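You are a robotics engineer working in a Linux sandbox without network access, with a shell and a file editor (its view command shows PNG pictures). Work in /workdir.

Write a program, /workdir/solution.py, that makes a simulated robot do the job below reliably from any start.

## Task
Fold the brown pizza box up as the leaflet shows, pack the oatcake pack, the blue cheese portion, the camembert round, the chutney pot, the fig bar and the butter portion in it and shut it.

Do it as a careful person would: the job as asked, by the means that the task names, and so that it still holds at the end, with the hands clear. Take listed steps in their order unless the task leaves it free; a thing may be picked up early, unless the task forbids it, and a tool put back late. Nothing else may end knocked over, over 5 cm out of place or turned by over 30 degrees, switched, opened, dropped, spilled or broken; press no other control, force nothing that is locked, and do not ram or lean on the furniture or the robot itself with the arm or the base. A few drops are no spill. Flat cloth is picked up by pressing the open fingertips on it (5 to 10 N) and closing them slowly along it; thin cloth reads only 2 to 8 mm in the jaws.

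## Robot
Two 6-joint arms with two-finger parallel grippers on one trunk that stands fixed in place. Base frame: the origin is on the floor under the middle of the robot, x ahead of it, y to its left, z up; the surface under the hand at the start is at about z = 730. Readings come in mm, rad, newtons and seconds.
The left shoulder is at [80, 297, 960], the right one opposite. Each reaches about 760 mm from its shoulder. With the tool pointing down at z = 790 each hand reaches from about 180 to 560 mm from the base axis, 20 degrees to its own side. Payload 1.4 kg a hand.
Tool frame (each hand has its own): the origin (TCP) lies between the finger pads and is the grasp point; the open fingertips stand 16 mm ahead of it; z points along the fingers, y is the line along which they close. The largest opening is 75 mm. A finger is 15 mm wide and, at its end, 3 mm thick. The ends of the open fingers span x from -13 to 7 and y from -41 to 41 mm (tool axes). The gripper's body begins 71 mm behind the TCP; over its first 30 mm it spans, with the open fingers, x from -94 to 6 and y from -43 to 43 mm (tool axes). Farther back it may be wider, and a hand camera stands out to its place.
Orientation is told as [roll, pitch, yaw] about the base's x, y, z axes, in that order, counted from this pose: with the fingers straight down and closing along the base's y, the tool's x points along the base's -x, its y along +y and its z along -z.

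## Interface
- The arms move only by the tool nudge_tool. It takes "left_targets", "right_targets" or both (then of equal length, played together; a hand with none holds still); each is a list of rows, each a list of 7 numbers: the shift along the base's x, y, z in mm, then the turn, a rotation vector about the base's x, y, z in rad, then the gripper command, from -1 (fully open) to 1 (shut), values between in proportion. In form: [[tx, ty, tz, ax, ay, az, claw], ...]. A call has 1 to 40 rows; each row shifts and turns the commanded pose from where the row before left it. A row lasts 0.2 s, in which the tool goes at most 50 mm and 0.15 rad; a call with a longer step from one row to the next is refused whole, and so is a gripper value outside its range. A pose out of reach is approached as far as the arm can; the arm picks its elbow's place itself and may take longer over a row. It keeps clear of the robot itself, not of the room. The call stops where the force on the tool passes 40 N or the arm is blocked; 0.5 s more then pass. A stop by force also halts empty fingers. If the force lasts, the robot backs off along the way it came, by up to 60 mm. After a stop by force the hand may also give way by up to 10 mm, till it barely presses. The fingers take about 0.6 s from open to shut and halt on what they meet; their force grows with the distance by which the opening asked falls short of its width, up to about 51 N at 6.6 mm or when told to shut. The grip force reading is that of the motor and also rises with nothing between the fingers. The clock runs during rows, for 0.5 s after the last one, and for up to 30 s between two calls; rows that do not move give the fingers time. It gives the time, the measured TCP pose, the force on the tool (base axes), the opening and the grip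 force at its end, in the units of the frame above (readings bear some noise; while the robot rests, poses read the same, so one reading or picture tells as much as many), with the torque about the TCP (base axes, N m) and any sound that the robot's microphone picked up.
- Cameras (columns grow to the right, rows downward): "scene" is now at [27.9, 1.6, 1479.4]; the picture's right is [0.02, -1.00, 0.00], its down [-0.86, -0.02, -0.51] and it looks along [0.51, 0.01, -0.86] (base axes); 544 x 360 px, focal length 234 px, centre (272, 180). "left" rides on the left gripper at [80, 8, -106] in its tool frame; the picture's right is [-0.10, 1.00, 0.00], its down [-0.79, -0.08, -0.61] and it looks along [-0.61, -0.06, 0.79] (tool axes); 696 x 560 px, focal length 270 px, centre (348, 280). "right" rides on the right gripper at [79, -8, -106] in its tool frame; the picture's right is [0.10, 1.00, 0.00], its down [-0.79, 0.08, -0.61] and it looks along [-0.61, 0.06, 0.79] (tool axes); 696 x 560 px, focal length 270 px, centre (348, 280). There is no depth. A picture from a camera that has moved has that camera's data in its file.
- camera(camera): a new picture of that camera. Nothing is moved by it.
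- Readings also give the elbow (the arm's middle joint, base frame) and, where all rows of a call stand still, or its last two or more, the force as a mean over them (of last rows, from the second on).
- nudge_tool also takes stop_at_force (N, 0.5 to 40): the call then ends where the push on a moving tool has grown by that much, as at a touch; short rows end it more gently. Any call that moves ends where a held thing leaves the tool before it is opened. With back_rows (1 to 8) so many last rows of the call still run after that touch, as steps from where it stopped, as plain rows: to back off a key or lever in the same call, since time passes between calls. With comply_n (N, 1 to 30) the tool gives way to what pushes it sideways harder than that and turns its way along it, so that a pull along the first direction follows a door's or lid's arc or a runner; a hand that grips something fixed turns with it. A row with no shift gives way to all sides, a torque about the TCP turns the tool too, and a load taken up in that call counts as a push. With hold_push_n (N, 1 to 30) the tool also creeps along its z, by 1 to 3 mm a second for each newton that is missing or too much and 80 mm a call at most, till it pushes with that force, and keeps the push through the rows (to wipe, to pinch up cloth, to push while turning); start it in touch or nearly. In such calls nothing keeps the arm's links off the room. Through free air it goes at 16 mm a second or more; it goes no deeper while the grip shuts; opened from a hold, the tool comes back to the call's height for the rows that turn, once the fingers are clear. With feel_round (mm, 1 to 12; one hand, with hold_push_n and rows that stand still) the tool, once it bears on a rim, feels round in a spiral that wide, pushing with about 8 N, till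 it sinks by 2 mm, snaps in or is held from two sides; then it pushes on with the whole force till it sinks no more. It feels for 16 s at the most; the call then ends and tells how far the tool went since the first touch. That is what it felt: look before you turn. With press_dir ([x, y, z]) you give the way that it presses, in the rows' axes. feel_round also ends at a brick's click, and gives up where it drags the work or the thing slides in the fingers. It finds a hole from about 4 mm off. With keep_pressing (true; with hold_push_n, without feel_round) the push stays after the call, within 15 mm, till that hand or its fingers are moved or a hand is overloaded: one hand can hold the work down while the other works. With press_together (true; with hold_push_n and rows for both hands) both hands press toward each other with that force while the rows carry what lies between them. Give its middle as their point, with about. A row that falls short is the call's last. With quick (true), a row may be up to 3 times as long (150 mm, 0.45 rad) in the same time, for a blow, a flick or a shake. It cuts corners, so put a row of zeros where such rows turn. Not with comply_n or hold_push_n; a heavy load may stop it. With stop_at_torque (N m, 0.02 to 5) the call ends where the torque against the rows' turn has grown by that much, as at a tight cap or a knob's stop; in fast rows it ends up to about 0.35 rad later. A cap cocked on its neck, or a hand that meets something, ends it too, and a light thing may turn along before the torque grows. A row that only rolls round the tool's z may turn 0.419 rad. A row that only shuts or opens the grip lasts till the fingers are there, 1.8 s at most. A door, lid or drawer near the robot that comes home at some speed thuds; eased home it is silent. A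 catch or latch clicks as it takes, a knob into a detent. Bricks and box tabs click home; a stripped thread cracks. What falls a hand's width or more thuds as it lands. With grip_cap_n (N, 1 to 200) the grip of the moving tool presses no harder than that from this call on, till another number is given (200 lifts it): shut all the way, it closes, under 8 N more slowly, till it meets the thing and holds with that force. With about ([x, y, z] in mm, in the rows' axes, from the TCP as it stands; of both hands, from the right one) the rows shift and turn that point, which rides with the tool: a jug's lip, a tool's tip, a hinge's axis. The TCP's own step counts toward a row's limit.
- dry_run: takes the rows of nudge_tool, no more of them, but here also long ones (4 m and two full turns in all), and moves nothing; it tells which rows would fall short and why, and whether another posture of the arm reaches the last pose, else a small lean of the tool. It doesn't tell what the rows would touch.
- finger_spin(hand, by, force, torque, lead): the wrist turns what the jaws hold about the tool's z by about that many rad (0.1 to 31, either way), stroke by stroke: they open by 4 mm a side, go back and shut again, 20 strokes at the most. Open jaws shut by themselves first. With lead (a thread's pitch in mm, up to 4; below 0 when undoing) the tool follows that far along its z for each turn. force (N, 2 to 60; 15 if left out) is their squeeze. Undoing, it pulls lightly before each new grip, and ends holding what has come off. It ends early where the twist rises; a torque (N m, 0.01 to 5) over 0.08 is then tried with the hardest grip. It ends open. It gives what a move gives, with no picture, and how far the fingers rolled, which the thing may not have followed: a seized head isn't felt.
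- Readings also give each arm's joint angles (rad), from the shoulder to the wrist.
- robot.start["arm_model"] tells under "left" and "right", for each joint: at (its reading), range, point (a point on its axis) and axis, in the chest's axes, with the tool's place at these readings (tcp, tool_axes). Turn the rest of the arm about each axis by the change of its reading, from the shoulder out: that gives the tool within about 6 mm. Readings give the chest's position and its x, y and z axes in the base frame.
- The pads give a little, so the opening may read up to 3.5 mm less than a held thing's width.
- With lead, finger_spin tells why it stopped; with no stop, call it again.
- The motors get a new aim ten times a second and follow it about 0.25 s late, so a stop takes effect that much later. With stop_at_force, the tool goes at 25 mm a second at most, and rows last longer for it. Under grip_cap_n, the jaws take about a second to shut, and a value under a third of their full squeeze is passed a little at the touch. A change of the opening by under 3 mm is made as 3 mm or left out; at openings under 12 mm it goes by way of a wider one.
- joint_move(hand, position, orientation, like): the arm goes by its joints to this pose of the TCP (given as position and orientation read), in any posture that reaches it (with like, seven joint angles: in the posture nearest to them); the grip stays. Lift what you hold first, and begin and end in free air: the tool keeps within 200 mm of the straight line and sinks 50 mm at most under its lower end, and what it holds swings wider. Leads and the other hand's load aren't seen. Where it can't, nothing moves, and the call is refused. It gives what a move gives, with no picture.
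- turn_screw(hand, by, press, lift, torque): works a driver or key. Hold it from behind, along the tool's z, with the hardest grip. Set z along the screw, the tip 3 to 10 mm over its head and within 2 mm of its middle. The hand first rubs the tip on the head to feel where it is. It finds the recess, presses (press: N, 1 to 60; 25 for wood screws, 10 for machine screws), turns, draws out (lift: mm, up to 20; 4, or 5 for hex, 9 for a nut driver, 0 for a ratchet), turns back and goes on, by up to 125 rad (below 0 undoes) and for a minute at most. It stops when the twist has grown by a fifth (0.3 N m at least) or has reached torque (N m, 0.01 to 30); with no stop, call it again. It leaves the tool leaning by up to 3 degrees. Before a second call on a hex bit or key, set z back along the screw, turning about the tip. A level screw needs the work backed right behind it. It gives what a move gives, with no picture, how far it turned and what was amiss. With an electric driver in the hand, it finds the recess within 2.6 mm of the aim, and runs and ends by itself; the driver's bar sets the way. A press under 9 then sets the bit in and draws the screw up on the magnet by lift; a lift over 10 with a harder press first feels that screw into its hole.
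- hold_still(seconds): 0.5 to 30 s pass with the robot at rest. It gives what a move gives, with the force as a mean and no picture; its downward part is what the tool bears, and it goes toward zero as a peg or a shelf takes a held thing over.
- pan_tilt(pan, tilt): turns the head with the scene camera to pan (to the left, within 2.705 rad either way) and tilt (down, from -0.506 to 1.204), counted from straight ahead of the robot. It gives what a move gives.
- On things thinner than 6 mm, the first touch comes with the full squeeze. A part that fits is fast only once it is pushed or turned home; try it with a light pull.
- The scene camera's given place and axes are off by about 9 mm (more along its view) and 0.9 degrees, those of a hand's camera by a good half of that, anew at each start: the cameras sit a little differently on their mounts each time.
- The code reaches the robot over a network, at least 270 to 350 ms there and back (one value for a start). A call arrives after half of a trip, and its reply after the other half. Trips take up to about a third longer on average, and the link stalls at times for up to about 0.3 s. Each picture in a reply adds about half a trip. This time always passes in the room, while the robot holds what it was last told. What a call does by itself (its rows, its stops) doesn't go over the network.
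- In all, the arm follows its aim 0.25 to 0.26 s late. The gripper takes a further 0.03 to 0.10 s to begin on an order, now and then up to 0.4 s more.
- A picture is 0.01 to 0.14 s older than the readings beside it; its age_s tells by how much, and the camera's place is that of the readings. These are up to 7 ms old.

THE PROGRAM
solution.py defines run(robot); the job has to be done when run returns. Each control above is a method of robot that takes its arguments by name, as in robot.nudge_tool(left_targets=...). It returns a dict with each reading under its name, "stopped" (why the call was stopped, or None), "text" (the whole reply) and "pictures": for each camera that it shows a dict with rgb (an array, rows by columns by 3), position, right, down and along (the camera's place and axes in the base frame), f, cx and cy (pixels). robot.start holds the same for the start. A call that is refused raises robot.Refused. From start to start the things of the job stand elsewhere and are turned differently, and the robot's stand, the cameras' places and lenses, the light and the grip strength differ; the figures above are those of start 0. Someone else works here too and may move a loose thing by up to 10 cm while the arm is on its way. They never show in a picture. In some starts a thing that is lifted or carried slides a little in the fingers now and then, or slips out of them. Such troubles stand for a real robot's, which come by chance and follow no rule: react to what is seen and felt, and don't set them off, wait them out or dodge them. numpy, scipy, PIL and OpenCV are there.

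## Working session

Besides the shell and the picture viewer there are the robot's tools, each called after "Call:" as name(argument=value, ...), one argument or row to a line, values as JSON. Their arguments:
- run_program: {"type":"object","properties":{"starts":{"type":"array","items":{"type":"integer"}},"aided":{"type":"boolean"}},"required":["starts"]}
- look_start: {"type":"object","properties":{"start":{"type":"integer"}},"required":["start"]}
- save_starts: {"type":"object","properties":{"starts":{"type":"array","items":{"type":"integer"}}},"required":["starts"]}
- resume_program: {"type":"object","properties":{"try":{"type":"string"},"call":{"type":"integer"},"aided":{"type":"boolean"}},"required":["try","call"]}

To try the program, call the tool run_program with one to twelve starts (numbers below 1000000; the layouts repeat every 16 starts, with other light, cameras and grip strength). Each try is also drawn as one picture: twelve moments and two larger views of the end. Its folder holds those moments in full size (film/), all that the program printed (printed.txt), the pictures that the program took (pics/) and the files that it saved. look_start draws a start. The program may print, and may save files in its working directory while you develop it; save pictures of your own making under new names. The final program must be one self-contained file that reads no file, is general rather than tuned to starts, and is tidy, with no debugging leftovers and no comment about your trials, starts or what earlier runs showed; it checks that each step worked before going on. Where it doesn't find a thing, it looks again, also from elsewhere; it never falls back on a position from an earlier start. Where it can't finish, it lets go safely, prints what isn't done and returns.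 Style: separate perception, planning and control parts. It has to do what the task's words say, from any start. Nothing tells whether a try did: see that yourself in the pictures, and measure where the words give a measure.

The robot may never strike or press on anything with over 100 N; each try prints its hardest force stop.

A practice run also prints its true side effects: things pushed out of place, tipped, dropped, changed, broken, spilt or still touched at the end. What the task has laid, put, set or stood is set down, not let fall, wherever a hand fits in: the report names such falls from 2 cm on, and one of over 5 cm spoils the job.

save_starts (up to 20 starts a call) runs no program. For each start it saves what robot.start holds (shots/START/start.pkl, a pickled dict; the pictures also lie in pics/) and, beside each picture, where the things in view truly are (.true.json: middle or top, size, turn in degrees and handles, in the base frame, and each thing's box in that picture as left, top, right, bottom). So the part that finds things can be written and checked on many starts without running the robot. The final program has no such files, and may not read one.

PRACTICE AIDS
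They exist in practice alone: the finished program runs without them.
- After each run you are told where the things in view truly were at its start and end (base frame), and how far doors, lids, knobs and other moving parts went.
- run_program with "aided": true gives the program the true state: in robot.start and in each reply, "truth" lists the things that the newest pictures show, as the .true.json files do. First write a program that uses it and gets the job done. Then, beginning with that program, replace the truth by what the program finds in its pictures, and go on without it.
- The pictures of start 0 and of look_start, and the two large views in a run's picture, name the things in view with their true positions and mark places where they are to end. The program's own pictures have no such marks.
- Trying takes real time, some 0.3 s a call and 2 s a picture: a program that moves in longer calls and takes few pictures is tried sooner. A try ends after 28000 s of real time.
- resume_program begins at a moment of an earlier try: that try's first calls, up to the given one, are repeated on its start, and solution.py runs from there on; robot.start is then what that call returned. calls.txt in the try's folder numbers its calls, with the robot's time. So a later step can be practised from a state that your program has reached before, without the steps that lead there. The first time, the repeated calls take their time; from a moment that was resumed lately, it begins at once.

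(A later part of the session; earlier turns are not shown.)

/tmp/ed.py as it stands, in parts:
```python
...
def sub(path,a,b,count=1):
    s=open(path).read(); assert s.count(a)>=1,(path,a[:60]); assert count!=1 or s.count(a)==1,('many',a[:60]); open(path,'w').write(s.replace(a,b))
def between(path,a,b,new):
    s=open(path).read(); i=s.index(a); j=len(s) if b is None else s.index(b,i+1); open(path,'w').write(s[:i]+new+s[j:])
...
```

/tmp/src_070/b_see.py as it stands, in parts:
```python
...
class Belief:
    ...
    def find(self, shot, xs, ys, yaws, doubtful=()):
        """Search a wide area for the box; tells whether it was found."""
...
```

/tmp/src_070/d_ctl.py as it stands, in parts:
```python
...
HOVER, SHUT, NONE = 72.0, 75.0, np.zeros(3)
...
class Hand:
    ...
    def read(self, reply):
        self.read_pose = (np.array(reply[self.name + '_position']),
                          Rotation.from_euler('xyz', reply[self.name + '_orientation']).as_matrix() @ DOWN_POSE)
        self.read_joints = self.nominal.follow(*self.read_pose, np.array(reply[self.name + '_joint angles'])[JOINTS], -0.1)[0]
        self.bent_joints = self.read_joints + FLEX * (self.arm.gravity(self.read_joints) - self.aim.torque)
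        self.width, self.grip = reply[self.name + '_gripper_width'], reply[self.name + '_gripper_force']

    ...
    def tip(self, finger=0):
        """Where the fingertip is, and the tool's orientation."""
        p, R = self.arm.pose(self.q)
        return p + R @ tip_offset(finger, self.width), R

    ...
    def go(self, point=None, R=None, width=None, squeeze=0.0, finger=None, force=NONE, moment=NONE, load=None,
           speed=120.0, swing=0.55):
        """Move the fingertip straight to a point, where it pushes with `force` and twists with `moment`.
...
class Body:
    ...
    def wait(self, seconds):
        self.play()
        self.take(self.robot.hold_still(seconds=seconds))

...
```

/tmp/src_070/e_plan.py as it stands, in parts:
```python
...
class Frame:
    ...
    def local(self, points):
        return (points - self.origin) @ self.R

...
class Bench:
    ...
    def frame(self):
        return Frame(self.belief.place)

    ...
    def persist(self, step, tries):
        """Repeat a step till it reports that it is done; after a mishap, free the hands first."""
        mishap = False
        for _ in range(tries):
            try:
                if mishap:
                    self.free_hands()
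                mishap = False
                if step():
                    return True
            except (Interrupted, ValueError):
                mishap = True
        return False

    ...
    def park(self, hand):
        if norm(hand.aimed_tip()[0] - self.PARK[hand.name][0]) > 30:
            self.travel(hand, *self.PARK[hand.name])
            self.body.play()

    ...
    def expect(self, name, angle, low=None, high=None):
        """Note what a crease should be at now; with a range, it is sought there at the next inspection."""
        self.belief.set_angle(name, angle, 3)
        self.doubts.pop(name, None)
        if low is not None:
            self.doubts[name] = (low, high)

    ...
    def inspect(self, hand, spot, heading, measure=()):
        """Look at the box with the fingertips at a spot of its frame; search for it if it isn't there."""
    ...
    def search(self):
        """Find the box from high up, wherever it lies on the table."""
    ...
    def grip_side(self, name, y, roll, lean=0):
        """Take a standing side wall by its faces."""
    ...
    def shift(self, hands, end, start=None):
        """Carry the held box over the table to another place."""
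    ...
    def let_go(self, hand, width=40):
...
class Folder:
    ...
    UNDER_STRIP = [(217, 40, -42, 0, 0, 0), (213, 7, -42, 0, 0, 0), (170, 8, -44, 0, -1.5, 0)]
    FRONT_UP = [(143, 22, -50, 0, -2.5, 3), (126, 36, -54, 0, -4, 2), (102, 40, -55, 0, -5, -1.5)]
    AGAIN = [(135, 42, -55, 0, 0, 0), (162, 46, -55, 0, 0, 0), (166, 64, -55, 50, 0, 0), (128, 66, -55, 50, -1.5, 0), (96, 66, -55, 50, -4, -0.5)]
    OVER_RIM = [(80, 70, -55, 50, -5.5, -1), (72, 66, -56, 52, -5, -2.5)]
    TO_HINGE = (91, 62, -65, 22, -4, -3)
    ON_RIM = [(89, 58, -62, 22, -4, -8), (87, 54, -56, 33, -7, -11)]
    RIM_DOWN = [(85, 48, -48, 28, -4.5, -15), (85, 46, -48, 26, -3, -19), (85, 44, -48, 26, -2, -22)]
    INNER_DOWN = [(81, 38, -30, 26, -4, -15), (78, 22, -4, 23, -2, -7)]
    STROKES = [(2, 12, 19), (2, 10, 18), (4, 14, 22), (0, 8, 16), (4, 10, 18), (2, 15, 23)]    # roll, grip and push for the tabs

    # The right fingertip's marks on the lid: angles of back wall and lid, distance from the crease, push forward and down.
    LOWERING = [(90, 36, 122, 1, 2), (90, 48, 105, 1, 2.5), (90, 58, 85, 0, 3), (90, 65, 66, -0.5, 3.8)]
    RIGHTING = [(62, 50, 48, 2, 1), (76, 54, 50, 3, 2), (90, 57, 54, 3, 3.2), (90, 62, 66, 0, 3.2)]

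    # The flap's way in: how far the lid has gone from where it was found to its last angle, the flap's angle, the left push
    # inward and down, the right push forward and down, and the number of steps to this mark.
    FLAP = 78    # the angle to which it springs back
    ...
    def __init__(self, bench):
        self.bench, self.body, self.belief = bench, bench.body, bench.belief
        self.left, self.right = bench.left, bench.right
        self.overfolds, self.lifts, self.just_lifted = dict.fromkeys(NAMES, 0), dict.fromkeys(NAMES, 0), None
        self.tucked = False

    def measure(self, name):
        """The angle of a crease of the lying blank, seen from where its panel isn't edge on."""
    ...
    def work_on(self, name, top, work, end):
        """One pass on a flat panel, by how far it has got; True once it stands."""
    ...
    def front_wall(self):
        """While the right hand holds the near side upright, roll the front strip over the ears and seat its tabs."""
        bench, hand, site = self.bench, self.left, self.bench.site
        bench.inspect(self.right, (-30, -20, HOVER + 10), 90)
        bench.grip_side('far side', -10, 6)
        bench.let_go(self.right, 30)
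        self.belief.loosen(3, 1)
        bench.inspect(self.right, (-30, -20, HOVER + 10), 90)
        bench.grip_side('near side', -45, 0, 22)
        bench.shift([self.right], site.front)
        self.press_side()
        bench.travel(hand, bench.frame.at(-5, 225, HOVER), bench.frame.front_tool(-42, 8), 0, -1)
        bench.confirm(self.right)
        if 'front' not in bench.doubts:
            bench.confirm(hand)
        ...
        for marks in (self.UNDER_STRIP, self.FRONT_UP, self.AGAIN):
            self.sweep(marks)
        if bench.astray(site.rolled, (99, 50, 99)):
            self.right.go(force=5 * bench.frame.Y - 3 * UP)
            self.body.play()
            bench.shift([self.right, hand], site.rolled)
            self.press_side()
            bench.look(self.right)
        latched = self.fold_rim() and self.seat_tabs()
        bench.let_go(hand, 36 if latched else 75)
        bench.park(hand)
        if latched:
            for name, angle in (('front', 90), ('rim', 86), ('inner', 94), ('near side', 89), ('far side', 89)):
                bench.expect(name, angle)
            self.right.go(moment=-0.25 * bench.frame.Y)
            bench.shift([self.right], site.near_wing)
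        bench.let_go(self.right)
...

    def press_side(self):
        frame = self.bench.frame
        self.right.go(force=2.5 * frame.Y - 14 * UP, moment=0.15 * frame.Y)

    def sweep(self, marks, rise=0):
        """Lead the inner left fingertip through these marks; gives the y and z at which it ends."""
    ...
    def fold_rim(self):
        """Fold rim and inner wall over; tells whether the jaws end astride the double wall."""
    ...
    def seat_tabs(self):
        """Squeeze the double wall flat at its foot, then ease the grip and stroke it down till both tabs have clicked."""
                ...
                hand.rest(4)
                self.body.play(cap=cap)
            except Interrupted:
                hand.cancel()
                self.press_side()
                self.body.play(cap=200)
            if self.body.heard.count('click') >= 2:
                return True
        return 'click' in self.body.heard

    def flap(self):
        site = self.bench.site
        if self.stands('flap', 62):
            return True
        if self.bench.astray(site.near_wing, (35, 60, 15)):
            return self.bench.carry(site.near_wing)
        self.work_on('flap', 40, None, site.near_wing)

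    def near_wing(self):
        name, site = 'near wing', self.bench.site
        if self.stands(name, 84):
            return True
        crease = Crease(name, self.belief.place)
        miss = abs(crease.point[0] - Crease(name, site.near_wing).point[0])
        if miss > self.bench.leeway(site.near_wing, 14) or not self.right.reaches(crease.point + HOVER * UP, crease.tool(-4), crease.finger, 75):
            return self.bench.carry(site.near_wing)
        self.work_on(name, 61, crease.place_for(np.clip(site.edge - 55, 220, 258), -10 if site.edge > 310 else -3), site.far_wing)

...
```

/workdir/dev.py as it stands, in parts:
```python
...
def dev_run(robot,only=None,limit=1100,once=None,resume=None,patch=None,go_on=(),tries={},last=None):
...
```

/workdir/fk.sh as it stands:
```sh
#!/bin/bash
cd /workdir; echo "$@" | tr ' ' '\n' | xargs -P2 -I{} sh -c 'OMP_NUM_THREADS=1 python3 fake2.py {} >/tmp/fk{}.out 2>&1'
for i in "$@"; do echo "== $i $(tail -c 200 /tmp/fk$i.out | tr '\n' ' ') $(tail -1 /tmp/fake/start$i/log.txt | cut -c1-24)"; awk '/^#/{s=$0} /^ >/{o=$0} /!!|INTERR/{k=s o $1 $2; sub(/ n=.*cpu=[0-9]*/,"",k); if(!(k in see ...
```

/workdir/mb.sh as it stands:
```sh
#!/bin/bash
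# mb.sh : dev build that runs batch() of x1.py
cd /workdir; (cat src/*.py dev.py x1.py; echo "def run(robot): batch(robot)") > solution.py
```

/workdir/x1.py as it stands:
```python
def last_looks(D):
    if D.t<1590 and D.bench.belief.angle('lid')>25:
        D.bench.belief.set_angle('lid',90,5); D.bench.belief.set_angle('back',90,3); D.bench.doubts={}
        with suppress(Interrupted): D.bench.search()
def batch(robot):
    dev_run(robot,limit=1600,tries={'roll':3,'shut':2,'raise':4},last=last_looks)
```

```bash
cd /workdir; awk '/# turn the far ears/{on=1} /# roll the front/{on=0} on' runs/070_start164/log.txt | sed 's/ r([^)]*)//g' | cut -c1-150 | head -48
```

```text
# turn the far ears in n=167 t=429 cpu=15
  168 435s R(1 -61 92) e(1 -1 -0) f(0 -1 -3) w60 g0 |  [426 -242 2]
  169 436s |  [426 -242 2]
  170 look27 r ok 0.78/68 (420 -243 2) err(-6 -1 -0) FBE+14 |  [426 -242 2]
 > pin (-35 142) (-44 -52 -60 -68)
  171 443s L(-38 142 6) e(-3 0 3) f(2 -3 -12) w25 g0 R(1 -70 90) e(1 -0 -2) f(-0 -0 -1) w60 g0 |  [427 -244 2]
  172 444s |  [427 -244 2]
  173 look28 r ok 0.82/62 (420 -244 2) err(-7 0 -0) inner-6 FBE+14 |  [427 -244 2]
 > turn_ear far front ear
  174 456s R(94 137 23) e(0 -1 -1) f(-1 0 0) w2 g21 | FS=91 [427 -244 2]
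  175 461s R(73 63 23) e(-0 3 -0) f(0 -1 -1) w2 g21 |  [427 -244 2]
  176 474s R(74 62 23) e(1 3 -0) f(0 -0 -1) w2 g21 |  [427 -244 2]
  177 477s R(55 95 23) e(3 -1 -0) f(-1 0 0) w2 g21 |  [427 -244 2]
  178 480s R(52 95 73) e(0 -1 -3) f(-0 -0 4) w28 g0 | FS=88 [427 -244 2]
  179 481s |  [427 -244 2]
  180 look29 r ok 0.79/46 (421 -244 2) err(-6 -0 -0) inner-6 FBE+14 | FFE=88 [427 -244 2]
 > turn_ear far back ear
  181 491s R(95 -138 24) e(1 -1 0) f(-0 -0 -1) w2 g21 | FBE=-0 [427 -244 2]
  182 496s R(72 -59 24) e(-1 -0 1) f(0 -0 -1) w2 g21 | FS=91 FBE=149 [427 -245 2]
  183 499s R(73 -59 24) e(0 -0 1) f(0 -0 -1) w2 g22 |  [427 -245 2]
  184 501s R(51 -94 24) e(-1 2 1) f(-0 -0 -0) w2 g22 | FBE=90 [426 -245 2]
  185 504s R(53 -94 75) e(1 2 -1) f(-0 -0 2) w28 g0 | FS=89 FBE=84 [426 -245 2]
  186 509s L(-107 615 199) e(-3 -2 -1) f(0 0 1) w26 g0 |  [427 -246 1]
# turn the far ears in n=186 t=509 cpu=16
  187 513s R(-1 -59 89) e(-1 1 -3) f(0 0 1) w60 g0 |  [427 -246 1]
  188 515s |  [427 -246 1]
  189 look30 r ok 0.83/72 (420 -244 2) err(-7 2 1)  |  [427 -246 1]
  190 522s R(-1 -30 88) e(-1 0 -4) f(0 -1 2) w60 g0 |  [427 -246 1]
  191 523s |  [427 -246 1]
  192 look31 r ok 0.89/62 (421 -245 2) err(-6 1 1)  |  [427 -246 1]
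```

```bash
cd /workdir; grep -B7 -A12 "INTERRUPTED pin" runs/070_start162/log.txt | sed 's/ r([^)]*)//g' | cut -c1-150; for k in 157 159; do echo == $k; grep -B12 "box not where" runs/070_start$k/log.txt | grep -E "look|L\(|R\(" | sed 's/ r([^)]*)//g' | cut -c1-140 | head -7; done
```

```text
  91 226s |  [417 -219 0]
  92 look16 r ok 0.79/78 (414 -219 0) err(-3 0 0) FBE+13 |  [417 -219 0]
 > pin (70 185) (-100 -90)
 > regain left
  93 228s |  [417 -219 0]
  STOP 94 stopped in row 23 (left hand): the arm was blocked; the commanded pose is now the measured one
  94 234s L(66 201 -37) e(-4 16 -40) f(1 -2 -3) w26 g0 R(-1 -69 90) e(-1 1 -2) f(0 -1 -2) w60 g0 |  [415 -219 1]
  INTERRUPTED pin stopped in row 23 (left hand): the arm was blocked; the comm ['pin:1543', 'play:985']
 > free_hands
 > withdraw left
  95 238s L(66 213 81) e(-2 -1 4) f(1 -1 -2) w75 g0 |  [398 -220 6]
 > regain left
  96 239s |  [398 -220 6]
 > withdraw right
  97 243s R(-3 -69 130) e(-3 -0 -0) f(0 0 2) w75 g0 |  [398 -220 6]
 > regain right
  98 244s |  [398 -220 6]
  STOP 99 stopped in row 14 (left hand): the arm was blocked; the commanded pose is now the measured one
  99 248s L(-119 587 194) e(-9 -2 -6) f(0 0 10) w75 g0 |  [398 -220 6]
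  INTERRUPTED free_hands stopped in row 14 (left hand): the arm was blocked; the comm ['free_hands:1172', 'park:1196', 'play:985']
== 157
  139 look25 r REJECT 0.54/16 (409 -240 1) err(-6 -0 -1) inner-5 FBE+13 |  [415 -240 2]
  140 391s L(-69 152 77) e(2 0 0) f(-1 1 0) w75 g0 | inner=15 [409 -231 2]
  141 394s R(47 94 107) e(-4 -1 -6) f(0 -0 5) w75 g0 |  [409 -231 2]
  142 398s L(-100 611 198) e(-1 0 -2) f(0 -0 2) w75 g0 |  [409 -231 2]
  143 401s R(-31 -31 257) e(-1 -1 2) f(0 -0 2) w60 g0 |  [409 -231 2]
  145 look26 r ok 0.80/172 (405 -230 2) err(-4 1 -0) FBE+13 |  [409 -231 2]
== 159
  157 look29 r REJECT 0.53/7 (418 -243 1) err(-4 -0 0) FBE+13 |  [422 -243 1]
  158 441s L(-45 156 83) e(0 -0 6) f(2 -3 -4) w75 g0 | rim=-1 inner=17 [417 -234 2]
  159 445s R(49 94 106) e(-3 -0 -8) f(1 -0 4) w75 g0 |  [417 -234 2]
  160 449s L(-113 616 200) e(-5 3 -0) f(1 -1 3) w75 g0 |  [417 -234 2]
  161 451s R(-37 -30 254) e(1 -3 -1) f(-0 0 -1) w60 g0 |  [417 -234 2]
  163 look30 r ok 0.71/136 (411 -234 2) err(-6 -0 0) FBE+13 |  [417 -234 2]
```

```bash
cd /workdir; awk '/# turn the near ears/{on=1} /# lift the front/{on=0} on' runs/070_start162/log.txt | cut -c1-170 | sed -n '1,12p;24,44p'; grep -n "left" runs/070_start162/log.txt | head -8 | cut -c1-200; head -32 runs/070_start162/log.txt | grep -E "L\(|EXTRA|STOP" | cut -c1-150
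```

```text
# turn the near ears in n=89 t=221 cpu=10
  90 225s R(-1 -60 91) e(-1 0 -1) r(0 0 0) f(0 -0 -1) w60 g0 |  [417 -219 0]
  91 226s |  [417 -219 0]
  92 look16 r ok 0.79/78 (414 -219 0) err(-3 0 0) FBE+13 |  [417 -219 0]
 > pin (70 185) (-100 -90)
 > regain left
  93 228s |  [417 -219 0]
  STOP 94 stopped in row 23 (left hand): the arm was blocked; the commanded pose is now the measured one
  94 234s L(66 201 -37) e(-4 16 -40) r(6 -0 0) f(1 -2 -3) w26 g0 R(-1 -69 90) e(-1 1 -2) r(0 0 0) f(0 -1 -2) w60 g0 |  [415 -219 1]
  INTERRUPTED pin stopped in row 23 (left hand): the arm was blocked; the comm ['pin:1543', 'play:985']
 > free_hands
 > withdraw left
 > withdraw right
  100 251s R(-5 -70 169) e(-3 -1 -2) r(-0 0 -0) f(-0 1 3) w75 g0 |  [398 -220 6]
 > regain right
  101 252s |  [398 -220 6]
# turn the near ears in n=101 t=252 cpu=11
  102 254s R(-1 -62 90) e(-1 -2 -2) r(0 0 -0) f(0 1 1) w60 g0 |  [398 -220 6]
  103 255s |  [398 -220 6]
  104 look17 r ok 0.77/69 (396 -219 6) err(-2 1 -0) FFE+13 FBE+13 |  [398 -220 6]
 > pin (70 185) (-100 -90)
 > regain left
  105 257s |  [398 -220 6]
  106 262s L(67 185 5) e(-3 0 2) r(1 -0 -0) f(0 0 -8) w26 g0 R(-0 -69 91) e(-0 1 -1) r(0 0 0) f(0 -1 -0) w60 g0 |  [398 -220 6]
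  107 263s |  [398 -220 6]
  108 look18 r ok 0.74/64 (397 -220 6) err(-1 0 -0) FFE+13 FBE+13 |  [398 -220 6]
 > turn_ear near front ear
  109 272s R(-96 137 23) e(-1 -1 -1) r(-0 -1 0) f(0 -0 -2) w2 g18 |  [398 -220 5]
  110 277s R(-75 58 24) e(-0 -1 -0) r(0 -0 0) f(0 0 1) w2 g18 | NS=86 NFE=149 [398 -220 5]
  111 290s R(-76 58 25) e(-1 -1 -0) r(0 0 -1) f(0 0 1) w2 g18 |  [398 -220 5]
  112 293s R(-54 95 26) e(-1 -1 -0) r(-0 0 -1) f(-0 -0 0) w2 g18 | NFE=91 [397 -220 5]
  113 295s R(-52 93 75) e(1 -2 -1) r(-0 -1 0) f(-0 -0 4) w29 g0 | NS=84 [398 -220 6]
  114 296s |  [398 -220 6]
137: > regain left
139:  STOP 94 stopped in row 23 (left hand): the arm was blocked; the commanded pose is now the measured one
141:  INTERRUPTED pin stopped in row 23 (left hand): the arm was blocked; the comm ['pin:1543', 'play:985']
143: > withdraw left
145: > regain left
151:  STOP 99 stopped in row 14 (left hand): the arm was blocked; the commanded pose is now the measured one
153:  INTERRUPTED free_hands stopped in row 14 (left hand): the arm was blocked; the comm ['free_hands:1172', 'park:1196', 'play:985']
164: > regain left
  1 2s L(299 368 198) e(-1 -2 -2) r(-0 0 -0) f(-0 0 2) w75 g0 |  [547 -153 -22]
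  8 19s L(-276 192 212) e(-1 -1 -3) r(-0 0 -0) f(-0 -0 2) w60 g0 R(-30 -93 90) e(-0 -3 -5) r(-0 1 -0) f(0 0 -0) w60 g0 |  [547 -153 -22]
  13 24s L(-267 199 195) e(0 2 -5) r(-0 1 0) f(-0 -0 2) w60 g0 |  [547 -153 -22]
  16 30s L(-248 294 200) e(2 5 -0) r(0 -0 0) f(0 -0 -1) w60 g0 |  [547 -153 -22]
  19 34s L(-420 395 201) e(2 2 1) r(1 0 1) f(-0 0 -3) w60 g0 |  [547 -153 -22]
```

```bash
cd /workdir; python3 - <<'E'
import glob,re
rows=[]
for d in sorted(glob.glob('runs/06[347]_start*')+glob.glob('runs/070_start*')):
    try: L=open(d+'/log.txt').read()
    except: continue
    seg=L[L.find('# fold the near wing'):L.find('# fold the far wing')]
    mx=[int(x) for x in re.findall(r'NW=(1[2-6]\d)',seg)]; rest=re.findall(r'= near wing (\S+) \(true (\S+)\) over ([12])',seg)
    t=re.findall(r'NW=1[2-6]\d[^\[]*\[[^\]t]*(t\d+)?\]',seg)
    e=re.search(r'site (\d+)',L)
    if mx: rows.append((int(e[1]),d[5:],mx,t,[(a,b) for a,b,_ in rest],L.count('wing is caught')))
for r in sorted(rows): 
    if r[0]<310: print(*r)
E
```

```text
194 063_start117 [147] [''] [('85', '88')] 0
194 064_start133 [150] [''] [('86', '89')] 0
194 067_start149 [149] [''] [('87', '89')] 0
238 063_start115 [148] [''] [('85', '88')] 0
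238 063_start121 [142] [''] [('85', '85')] 0
238 063_start123 [149] [''] [('91', '89')] 0
238 067_start145 [152] [''] [('90', '91')] 0
240 063_start122 [138] [''] [('82', '82')] 1
240 064_start137 [150] ['t3'] [('88', '88')] 0
240 067_start147 [152] ['t2'] [('88', '89')] 0
240 070_start154 [147] ['t5'] [('85', '87')] 0
240 070_start155 [152] [''] [('91', '91')] 0
240 070_start163 [125, 149] ['', ''] [('86', '89')] 0
242 063_start113 [151] [''] [('87', '90')] 0
242 064_start129 [152] [''] [('90', '91')] 0
242 064_start131 [151] ['t1'] [('86', '89')] 0
242 070_start161 [152] [''] [('87', '91')] 0
268 064_start141 [150] [''] [('89', '90')] 0
268 070_start157 [152] ['t2'] [('90', '91')] 0
290 063_start112 [153] ['t2'] [('93', '91')] 0
290 064_start128 [152] ['t1'] [('89', '91')] 0
290 064_start136 [152] ['t5'] [('89', '91')] 0
292 063_start120 [152] ['t4'] [('90', '91')] 0
292 067_start152 [154] ['t3'] [('92', '92')] 0
292 070_start160 [153] ['t1'] [('91', '91')] 0
```

```bash
cd /workdir; for k in 154 155 157 160 164 167; do echo "== $k"; awk '/# roll the front/{on=1} on&&/^#/{s=substr($0,3,14)} on&&/^ >/{o=$2} on&&/click/{printf " [%s]",substr($0,9,30)} on&&/rim=|inner=/{match($0,/\|.*\[/); t=substr($0,RSTART+1,RLENGTH-2); r=""; n=split(t,a," "); for(i=1;i<=n;i++) if(a[i]~/^(rim|inner)=/) r=r" "a[i]; gsub(/inner=/,"i",r); gsub(/rim=/,"r",r); printf " %s:%s;",substr(o,1,6),r} END{print ""}' runs/070_start$k/log.txt | cut -c1-620; done; awk '/> seat_tabs/{on=1} /# fold the flap/{on=0} on' runs/070_start164/log.txt | sed 's/ r([^)]*)//g' | cut -c1-150 | head -16
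```

```text
== 154
 grip_s: r10 i35; grip_s: i26; grip_s: r7; grip_s: i28; grip_s: r10 i34; fold_r: r12 i38; fold_r: r15 i47; fold_r: r10 i33; fold_r: r14 i39; fold_r: r53 i49; fold_r: r97 i40; fold_r: r86 i50; fold_r: r98 i60; fold_r: r96 i64; seat_t: r92 i54; seat_t: r69 i112; seat_t: r73 i107; seat_t: r76 i103; [297 heard click, click] seat_t: r80 i101; regain: i99; search:;
== 155
 grip_s: r8 i30; grip_s: i25; grip_s: r5 i19; fold_r: r14 i34; fold_r: r21 i43; fold_r: r12 i28; fold_r: r16 i32; fold_r: r32 i38; fold_r: r96 i36; fold_r: i50; fold_r: i60; seat_t: i49; seat_t: r69 i111; [185 heard click, click] seat_t: r82 i99; regain: i96; search:;
== 157
 grip_s: r7 i32; grip_s: r5 i22; fold_r: r13 i38; fold_r: r18 i47; fold_r: r9 i32; fold_r: r12 i38; fold_r: r40 i48; fold_r: r97 i38; fold_r: i53; fold_r: r94 i66; seat_t: i54; seat_t: r68 i112; seat_t: r76 i105; seat_t: i102; [201 heard click, click] seat_t: r80; seat_t: i100; regain: r82; search:;
== 160
 grip_s: r9 i30; grip_s: i21; grip_s: r5; grip_s: i23; fold_r: r14 i36; fold_r: i43; fold_r: r9 i29; fold_r: r12 i32; fold_r: r32 i39; fold_r: r96 i35; fold_r: i52; fold_r: i65; fold_r: r94 i67; seat_t: r86 i55; seat_t: r72 i108; [195 heard click, click] seat_t: r83 i97; hold_f: r86 i95; search:;
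== 164
 grip_s: r8 i34; grip_s: i26; grip_s: r4 i22; grip_s: i25; fold_r: r13 i38; fold_r: r18 i46; fold_r: r10 i31; fold_r: r12 i35; fold_r: r60 i46; fold_r: r96 i40; fold_r: i54; fold_r: i62; seat_t: i54; seat_t: r72 i108; [227 heard click, click] seat_t: r80 i101; back_s: i98; search:;
== 167
 grip_s: r-1 i6; grip_s: r13 i31; grip_s: r9 i23; grip_s: r6 i18; grip_s: i21; grip_s: r9 i26; fold_r: r15 i33; fold_r: r19 i41; fold_r: r10 i26; fold_r: r13 i28; fold_r: r54 i38; fold_r: r98 i32; fold_r: i55; fold_r: i61; seat_t: r95 i51; seat_t: r71 i109; [193 heard click, click] seat_t: r84 i96; regain: i95; search:;
 > seat_tabs
  225 589s L(-5 63 10) e(0 -13 -6) f(-0 2 1) w40 g0 | inner=54 [449 -158 -2]
  226 592s L(-7 90 11) e(-2 -6 -1) f(-0 -0 2) w9 g50 | front=90 rim=72 inner=108 [448 -156 -2]
  EXTRA 227 heard click, click
  227 596s L(-7 88 3) e(-2 -8 -3) f(0 -0 -19) w10 g14 | rim=80 inner=101 [448 -156 -2]
  228 599s L(-3 95 69) e(2 -1 -7) f(-1 1 4) w36 g0 |  [448 -156 -2]
 > regain left
  229 600s |  [448 -156 -2]
  230 604s L(-144 521 199) e(-5 -3 -1) f(0 0 1) w36 g0 |  [448 -156 -2]
  231 609s R(-92 -46 75) e(1 -1 -1) f(-1 -1 3) w40 g0 |  [444 -90 0]
```

```bash
cd /workdir; for k in 154 155 156 157 158 159 160 161 162 163 164 167; do grep -A1 "heard click" runs/070_start$k/log.txt | grep -o "L([^)]*)" | tr '\n' ' '; done; echo; sed -n '70,200p' dev.py | grep -n -E "def dev_run|limit|stop|until|sweep|fold_rim" | cut -c1-260
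```

```text
L(-12 91 6) L(-5 89 8) L(-17 89 7) L(-10 93 9) L(-5 89 -0) L(-6 93 9) L(-8 90 5) L(-9 91 5) L(-10 91 7) L(-5 88 6) L(-7 88 3) L(-7 87 1) 
8:def dev_run(robot,only=None,limit=1100,once=None,resume=None,patch=None,go_on=(),tries={},last=None):
14:    for cls,names in((Folder,'lift roll_up bend_over pin turn_ear fold_rim seat_tabs hold_front tuck_flap stand_lid_up back_stop lower_lid'),(Bench,'drag carry grip_side search free_hands'),(Packer,'take stow take_stock'),(Body,'withdraw regain')):
15:        for n in names.split(): wrap(cls,n,before=lambda s,*a,n=n,**k:D.log(' >',n,*map(fmt,a if n not in('sweep','lower_lid') else ())))
27:            if D.t>limit: raise TimeoutError
```

```bash
cd /workdir; cat > /tmp/e.py <<'E'
exec(open('/tmp/ed.py').read())
sub(P,"""    STROKES = [""","""    ACROSS_RIM = [(88, 74, -62, 0, 0, 0), (83, 57, -62, 0, 0, -1), (83, 50, -62, 0, 1, -15)]
    STROKES = [""")
sub(P,"""        self.tucked = False

    def measure""","""        self.latched = self.tucked = False

    def measure""")
sub(P,"""        bench, hand, site = self.bench, self.left, self.bench.site
        bench.inspect(self.right, (-30, -20, HOVER + 10), 90)
        bench.grip_side('far side', -10, 6)""","""        bench, hand, site = self.bench, self.left, self.bench.site
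        if self.latched:
            return True
        bench.inspect(self.right, (-30, -20, HOVER + 10), 90)
        bench.grip_side('far side', -10, 6)""")
between(P,"        latched = self.fold_rim() and self.seat_tabs()","    def press_side(self):","""        self.latched = self.fold_rim() and self.seat_tabs()
        if not self.latched:
            bench.let_go(hand, 75)
            bench.park(hand)
            return bench.let_go(self.right)
        for name, angle in (('front', 90), ('rim', 88), ('inner', 92), ('near side', 89), ('far side', 89)):
            bench.expect(name, angle)
        self.level_rim()
        bench.park(hand)
        self.right.go(moment=-0.25 * bench.frame.Y)
        bench.shift([self.right], site.near_wing)
        bench.let_go(self.right)
        return True

""")
sub(P,"""        return 'click' in self.body.heard

""","""        return 'click' in self.body.heard

    def level_rim(self):
        \"\"\"Press the latched wall fully home: the shut fingertips slant over its rim, where the jaws have just felt it.\"\"\"
        aside = np.clip(self.bench.frame.local(self.left.tip()[0])[1] - 95.7, -10, 3)
        self.bench.let_go(self.left, 36)
        self.sweep([(y + aside, *mark) for y, *mark in self.ACROSS_RIM])
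        self.body.wait(10)
        self.bench.let_go(self.left, 0)

""")
sub(P,"self.work_on(name, 61, crease","self.work_on(name, 59, crease")
sub(P,"except (Interrupted, ValueError):","except (Interrupted, ValueError, cv2.error):")
E
python3 /tmp/e.py; diff /tmp/src_070/e_plan.py src/e_plan.py; sed -i "s/fold_rim seat_tabs hold_front/fold_rim seat_tabs level_rim hold_front/" dev.py; sed -n 77,112p dev.py | cut -c1-200 | tail -22
```

```text
116c116
<             except (Interrupted, ValueError):
---
>             except (Interrupted, ValueError, cv2.error):
331a332
>     ACROSS_RIM = [(88, 74, -62, 0, 0, 0), (83, 57, -62, 0, 0, -1), (83, 50, -62, 0, 1, -15)]
347c348
<         self.tucked = False
---
>         self.latched = self.tucked = False
575a577,578
>         if self.latched:
>             return True
598,599c601,608
<         latched = self.fold_rim() and self.seat_tabs()
<         bench.let_go(hand, 36 if latched else 75)
---
>         self.latched = self.fold_rim() and self.seat_tabs()
>         if not self.latched:
>             bench.let_go(hand, 75)
>             bench.park(hand)
>             return bench.let_go(self.right)
>         for name, angle in (('front', 90), ('rim', 88), ('inner', 92), ('near side', 89), ('far side', 89)):
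>             bench.expect(name, angle)
>         self.level_rim()
601,605c610,611
<         if latched:
<             for name, angle in (('front', 90), ('rim', 86), ('inner', 94), ('near side', 89), ('far side', 89)):
<                 bench.expect(name, angle)
<             self.right.go(moment=-0.25 * bench.frame.Y)
<             bench.shift([self.right], site.near_wing)
---
>         self.right.go(moment=-0.25 * bench.frame.Y)
>         bench.shift([self.right], site.near_wing)
607c613
<         return latched
---
>         return True
670a677,684
>     def level_rim(self):
>         """Press the latched wall fully home: the shut fingertips slant over its rim, where the jaws have just felt it."""
>         aside = np.clip(self.bench.frame.local(self.left.tip()[0])[1] - 95.7, -10, 3)
>         self.bench.let_go(self.left, 36)
>         self.sweep([(y + aside, *mark) for y, *mark in self.ACROSS_RIM])
>         self.body.wait(10)
>         self.bench.let_go(self.left, 0)
> 
687c701
<         self.work_on(name, 61, crease.place_for(np.clip(site.edge - 55, 220, 258), -10 if site.edge > 310 else -3), site.far_wing)
---
>         self.work_on(name, 59, crease.place_for(np.clip(site.edge - 55, 220, 258), -10 if site.edge > 310 else -3), site.far_wing)
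    globals()['shadow_band']=band
    if patch: patch(D)
    def staged(name,step):
        def g(self=None):
            if not any(h.rows for h in bench.body.hands): D.points[D.n]=(name,snapshot())
            if D.t>limit: raise TimeoutError
            D.log(f'# {name} n={D.n} t={D.t:.0f} cpu={time.process_time():.0f}')
            try: return step()
            except Interrupted as e:
                if not hasattr(e,'said'): D.log('  INTERRUPTED',str(e)[:60],[f'{t.name}:{t.lineno}' for t in traceback.extract_tb(e.__traceback__) if t.name!='g'][-4:])
                raise
        g.title=name; return g
    if resume:
        D.n=resume[1]; D.points={k:v for k,v in pickle.load(open(f'/workdir/runs/{resume[0]}/points.pkl','rb')).items() if k<=D.n}; name,S=D.points[D.n]; restore(S)
        steps=steps[[s[0] for s in steps].index(name):]
    if once: steps=[(n,f,1 if any(w in n for w in once) else k) for n,f,k in steps]
    steps=[(n,f,([v for w,v in tries.items() if w in n]+[k])[0]) for n,f,k in steps]
    if go_on:
        per=bench.persist
        def persist(step,k):
            ok=per(step,k)
            if not ok: D.log('  FAILED',getattr(step,'title',''))
```

```bash
cd /workdir; ./mb.sh; ./fk.sh 1 3 6 9 10 0 2>&1 | cut -c1-170; awk '/> level_rim/{on=1} /# fold the flap/{on=0} on' /tmp/fake/start9/log.txt | cut -c1-130
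```

```text
== 1 The box is folded, packed and shut.  # END n=428 t=1108 base=
# pack the foods  > stow oatcake right L1 p15 (0 -39)   INTERRUPTED stow fell ['stow:48']
== 3 The box is folded, packed and shut.  # END n=414 t=1061 base=
# pack the foods  > stow oatcake left L1 p15 (-51 -39)   INTERRUPTED stow fell ['stow:48']
== 6 The box is folded, packed and shut.  # END n=431 t=1110 base=
# pack the foods  > stow oatcake right L1 p33 (0 -39)   INTERRUPTED stow fell ['stow:48']
== 9 The box is folded, packed and shut.  # END n=429 t=1097 base=
# pack the foods  > stow butter  left L1 p33 (0 33)   INTERRUPTED stow fell ['stow:48']
== 10 The box is folded, packed and shut.  # END n=430 t=1109 base=
# pack the foods  > stow oatcake right L1 p15 (51 -39)   INTERRUPTED stow fell ['stow:48']
== 0 The box is folded, packed and shut.  # END n=422 t=1086 base=
# pack the foods  > stow blue ch right L1 p15 (51 -39)   INTERRUPTED stow fell ['stow:48']
 > level_rim
  178 441s L(-5 96 76) e(-0 0 -0) r(0 0 -0) f(0 0 -0) w36 g0 
  179 444s L(-5 88 74) e(-0 0 -0) r(0 0 -0) f(-0 1 1) w0 g0 
  180 446s L(-5 83 57) e(-0 0 -0) r(0 0 -0) f(0 -1 -1) w0 g0 
  181 448s L(-5 83 50) e(-0 0 -0) r(0 0 0) f(0 1 -15) w0 g0 
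  182 458s R(-94 -45 23) e(-0 -0 -0) r(-0 0 0) f(-1 2 -15) w3 g0 
  183 461s L(-5 83 76) e(-0 0 -0) r(0 0 -0) f(-0 0 0) w0 g0 
  184 465s L(-100 560 200) e(-0 -0 -0) r(-0 0 0) f(-0 0 1) w0 g0 
  185 469s R(-94 -45 76) e(-0 -0 -0) r(-0 0 -0) f(-0 -1 2) w40 g0 
```

```bash
cd /workdir; grep -n "only" dev.py | cut -c1-200; tail -12 dev.py | cut -c1-200
```

```text
77:def dev_run(robot,only=None,limit=1100,once=None,resume=None,patch=None,go_on=(),tries={},last=None):
116:    if only: steps=[s for s in steps if any(w in s[0] for w in only)]
            if not ok and any(w in getattr(step,'title','') for w in go_on): return per(bench.stand_clear,2)
            return ok
        bench.persist=persist
    if only: steps=[s for s in steps if any(w in s[0] for w in only)]
    try:
        work(bench,[(n,staged(n,f),k) for n,f,k in steps])
        if last: last(D)
    except Exception: D.log(traceback.format_exc()); print(traceback.format_exc()[-400:])
    finally:
        D.log(f'# END n={D.n} t={D.t:.0f}',' '.join(f'{SH[n]}={a:.0f}' for n,a in D.A.items())); pickle.dump(D.shots,open('shots.pkl','wb')); pickle.dump(D.points,open('points.pkl','wb'))
def this_start():
    import re; m=re.search(r'start(\d+)',os.getcwd()); return int(m.group(1)) if m else 0
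```

```bash
cd /workdir; cp x1.py /tmp/x1_full.py; cat > x1.py <<'E'
def last_looks(D):
    with suppress(Interrupted): D.bench.search()
def batch(robot):
    dev_run(robot,only=['find','side up','ears','strip','roll'],limit=1000,tries={'roll':3},last=last_looks)
E
./mb.sh; ./fk.sh 3 | cut -c1-150
```

```text
== 3 The box is folded, packed and shut.  # END n=182 t=460 base=0
```

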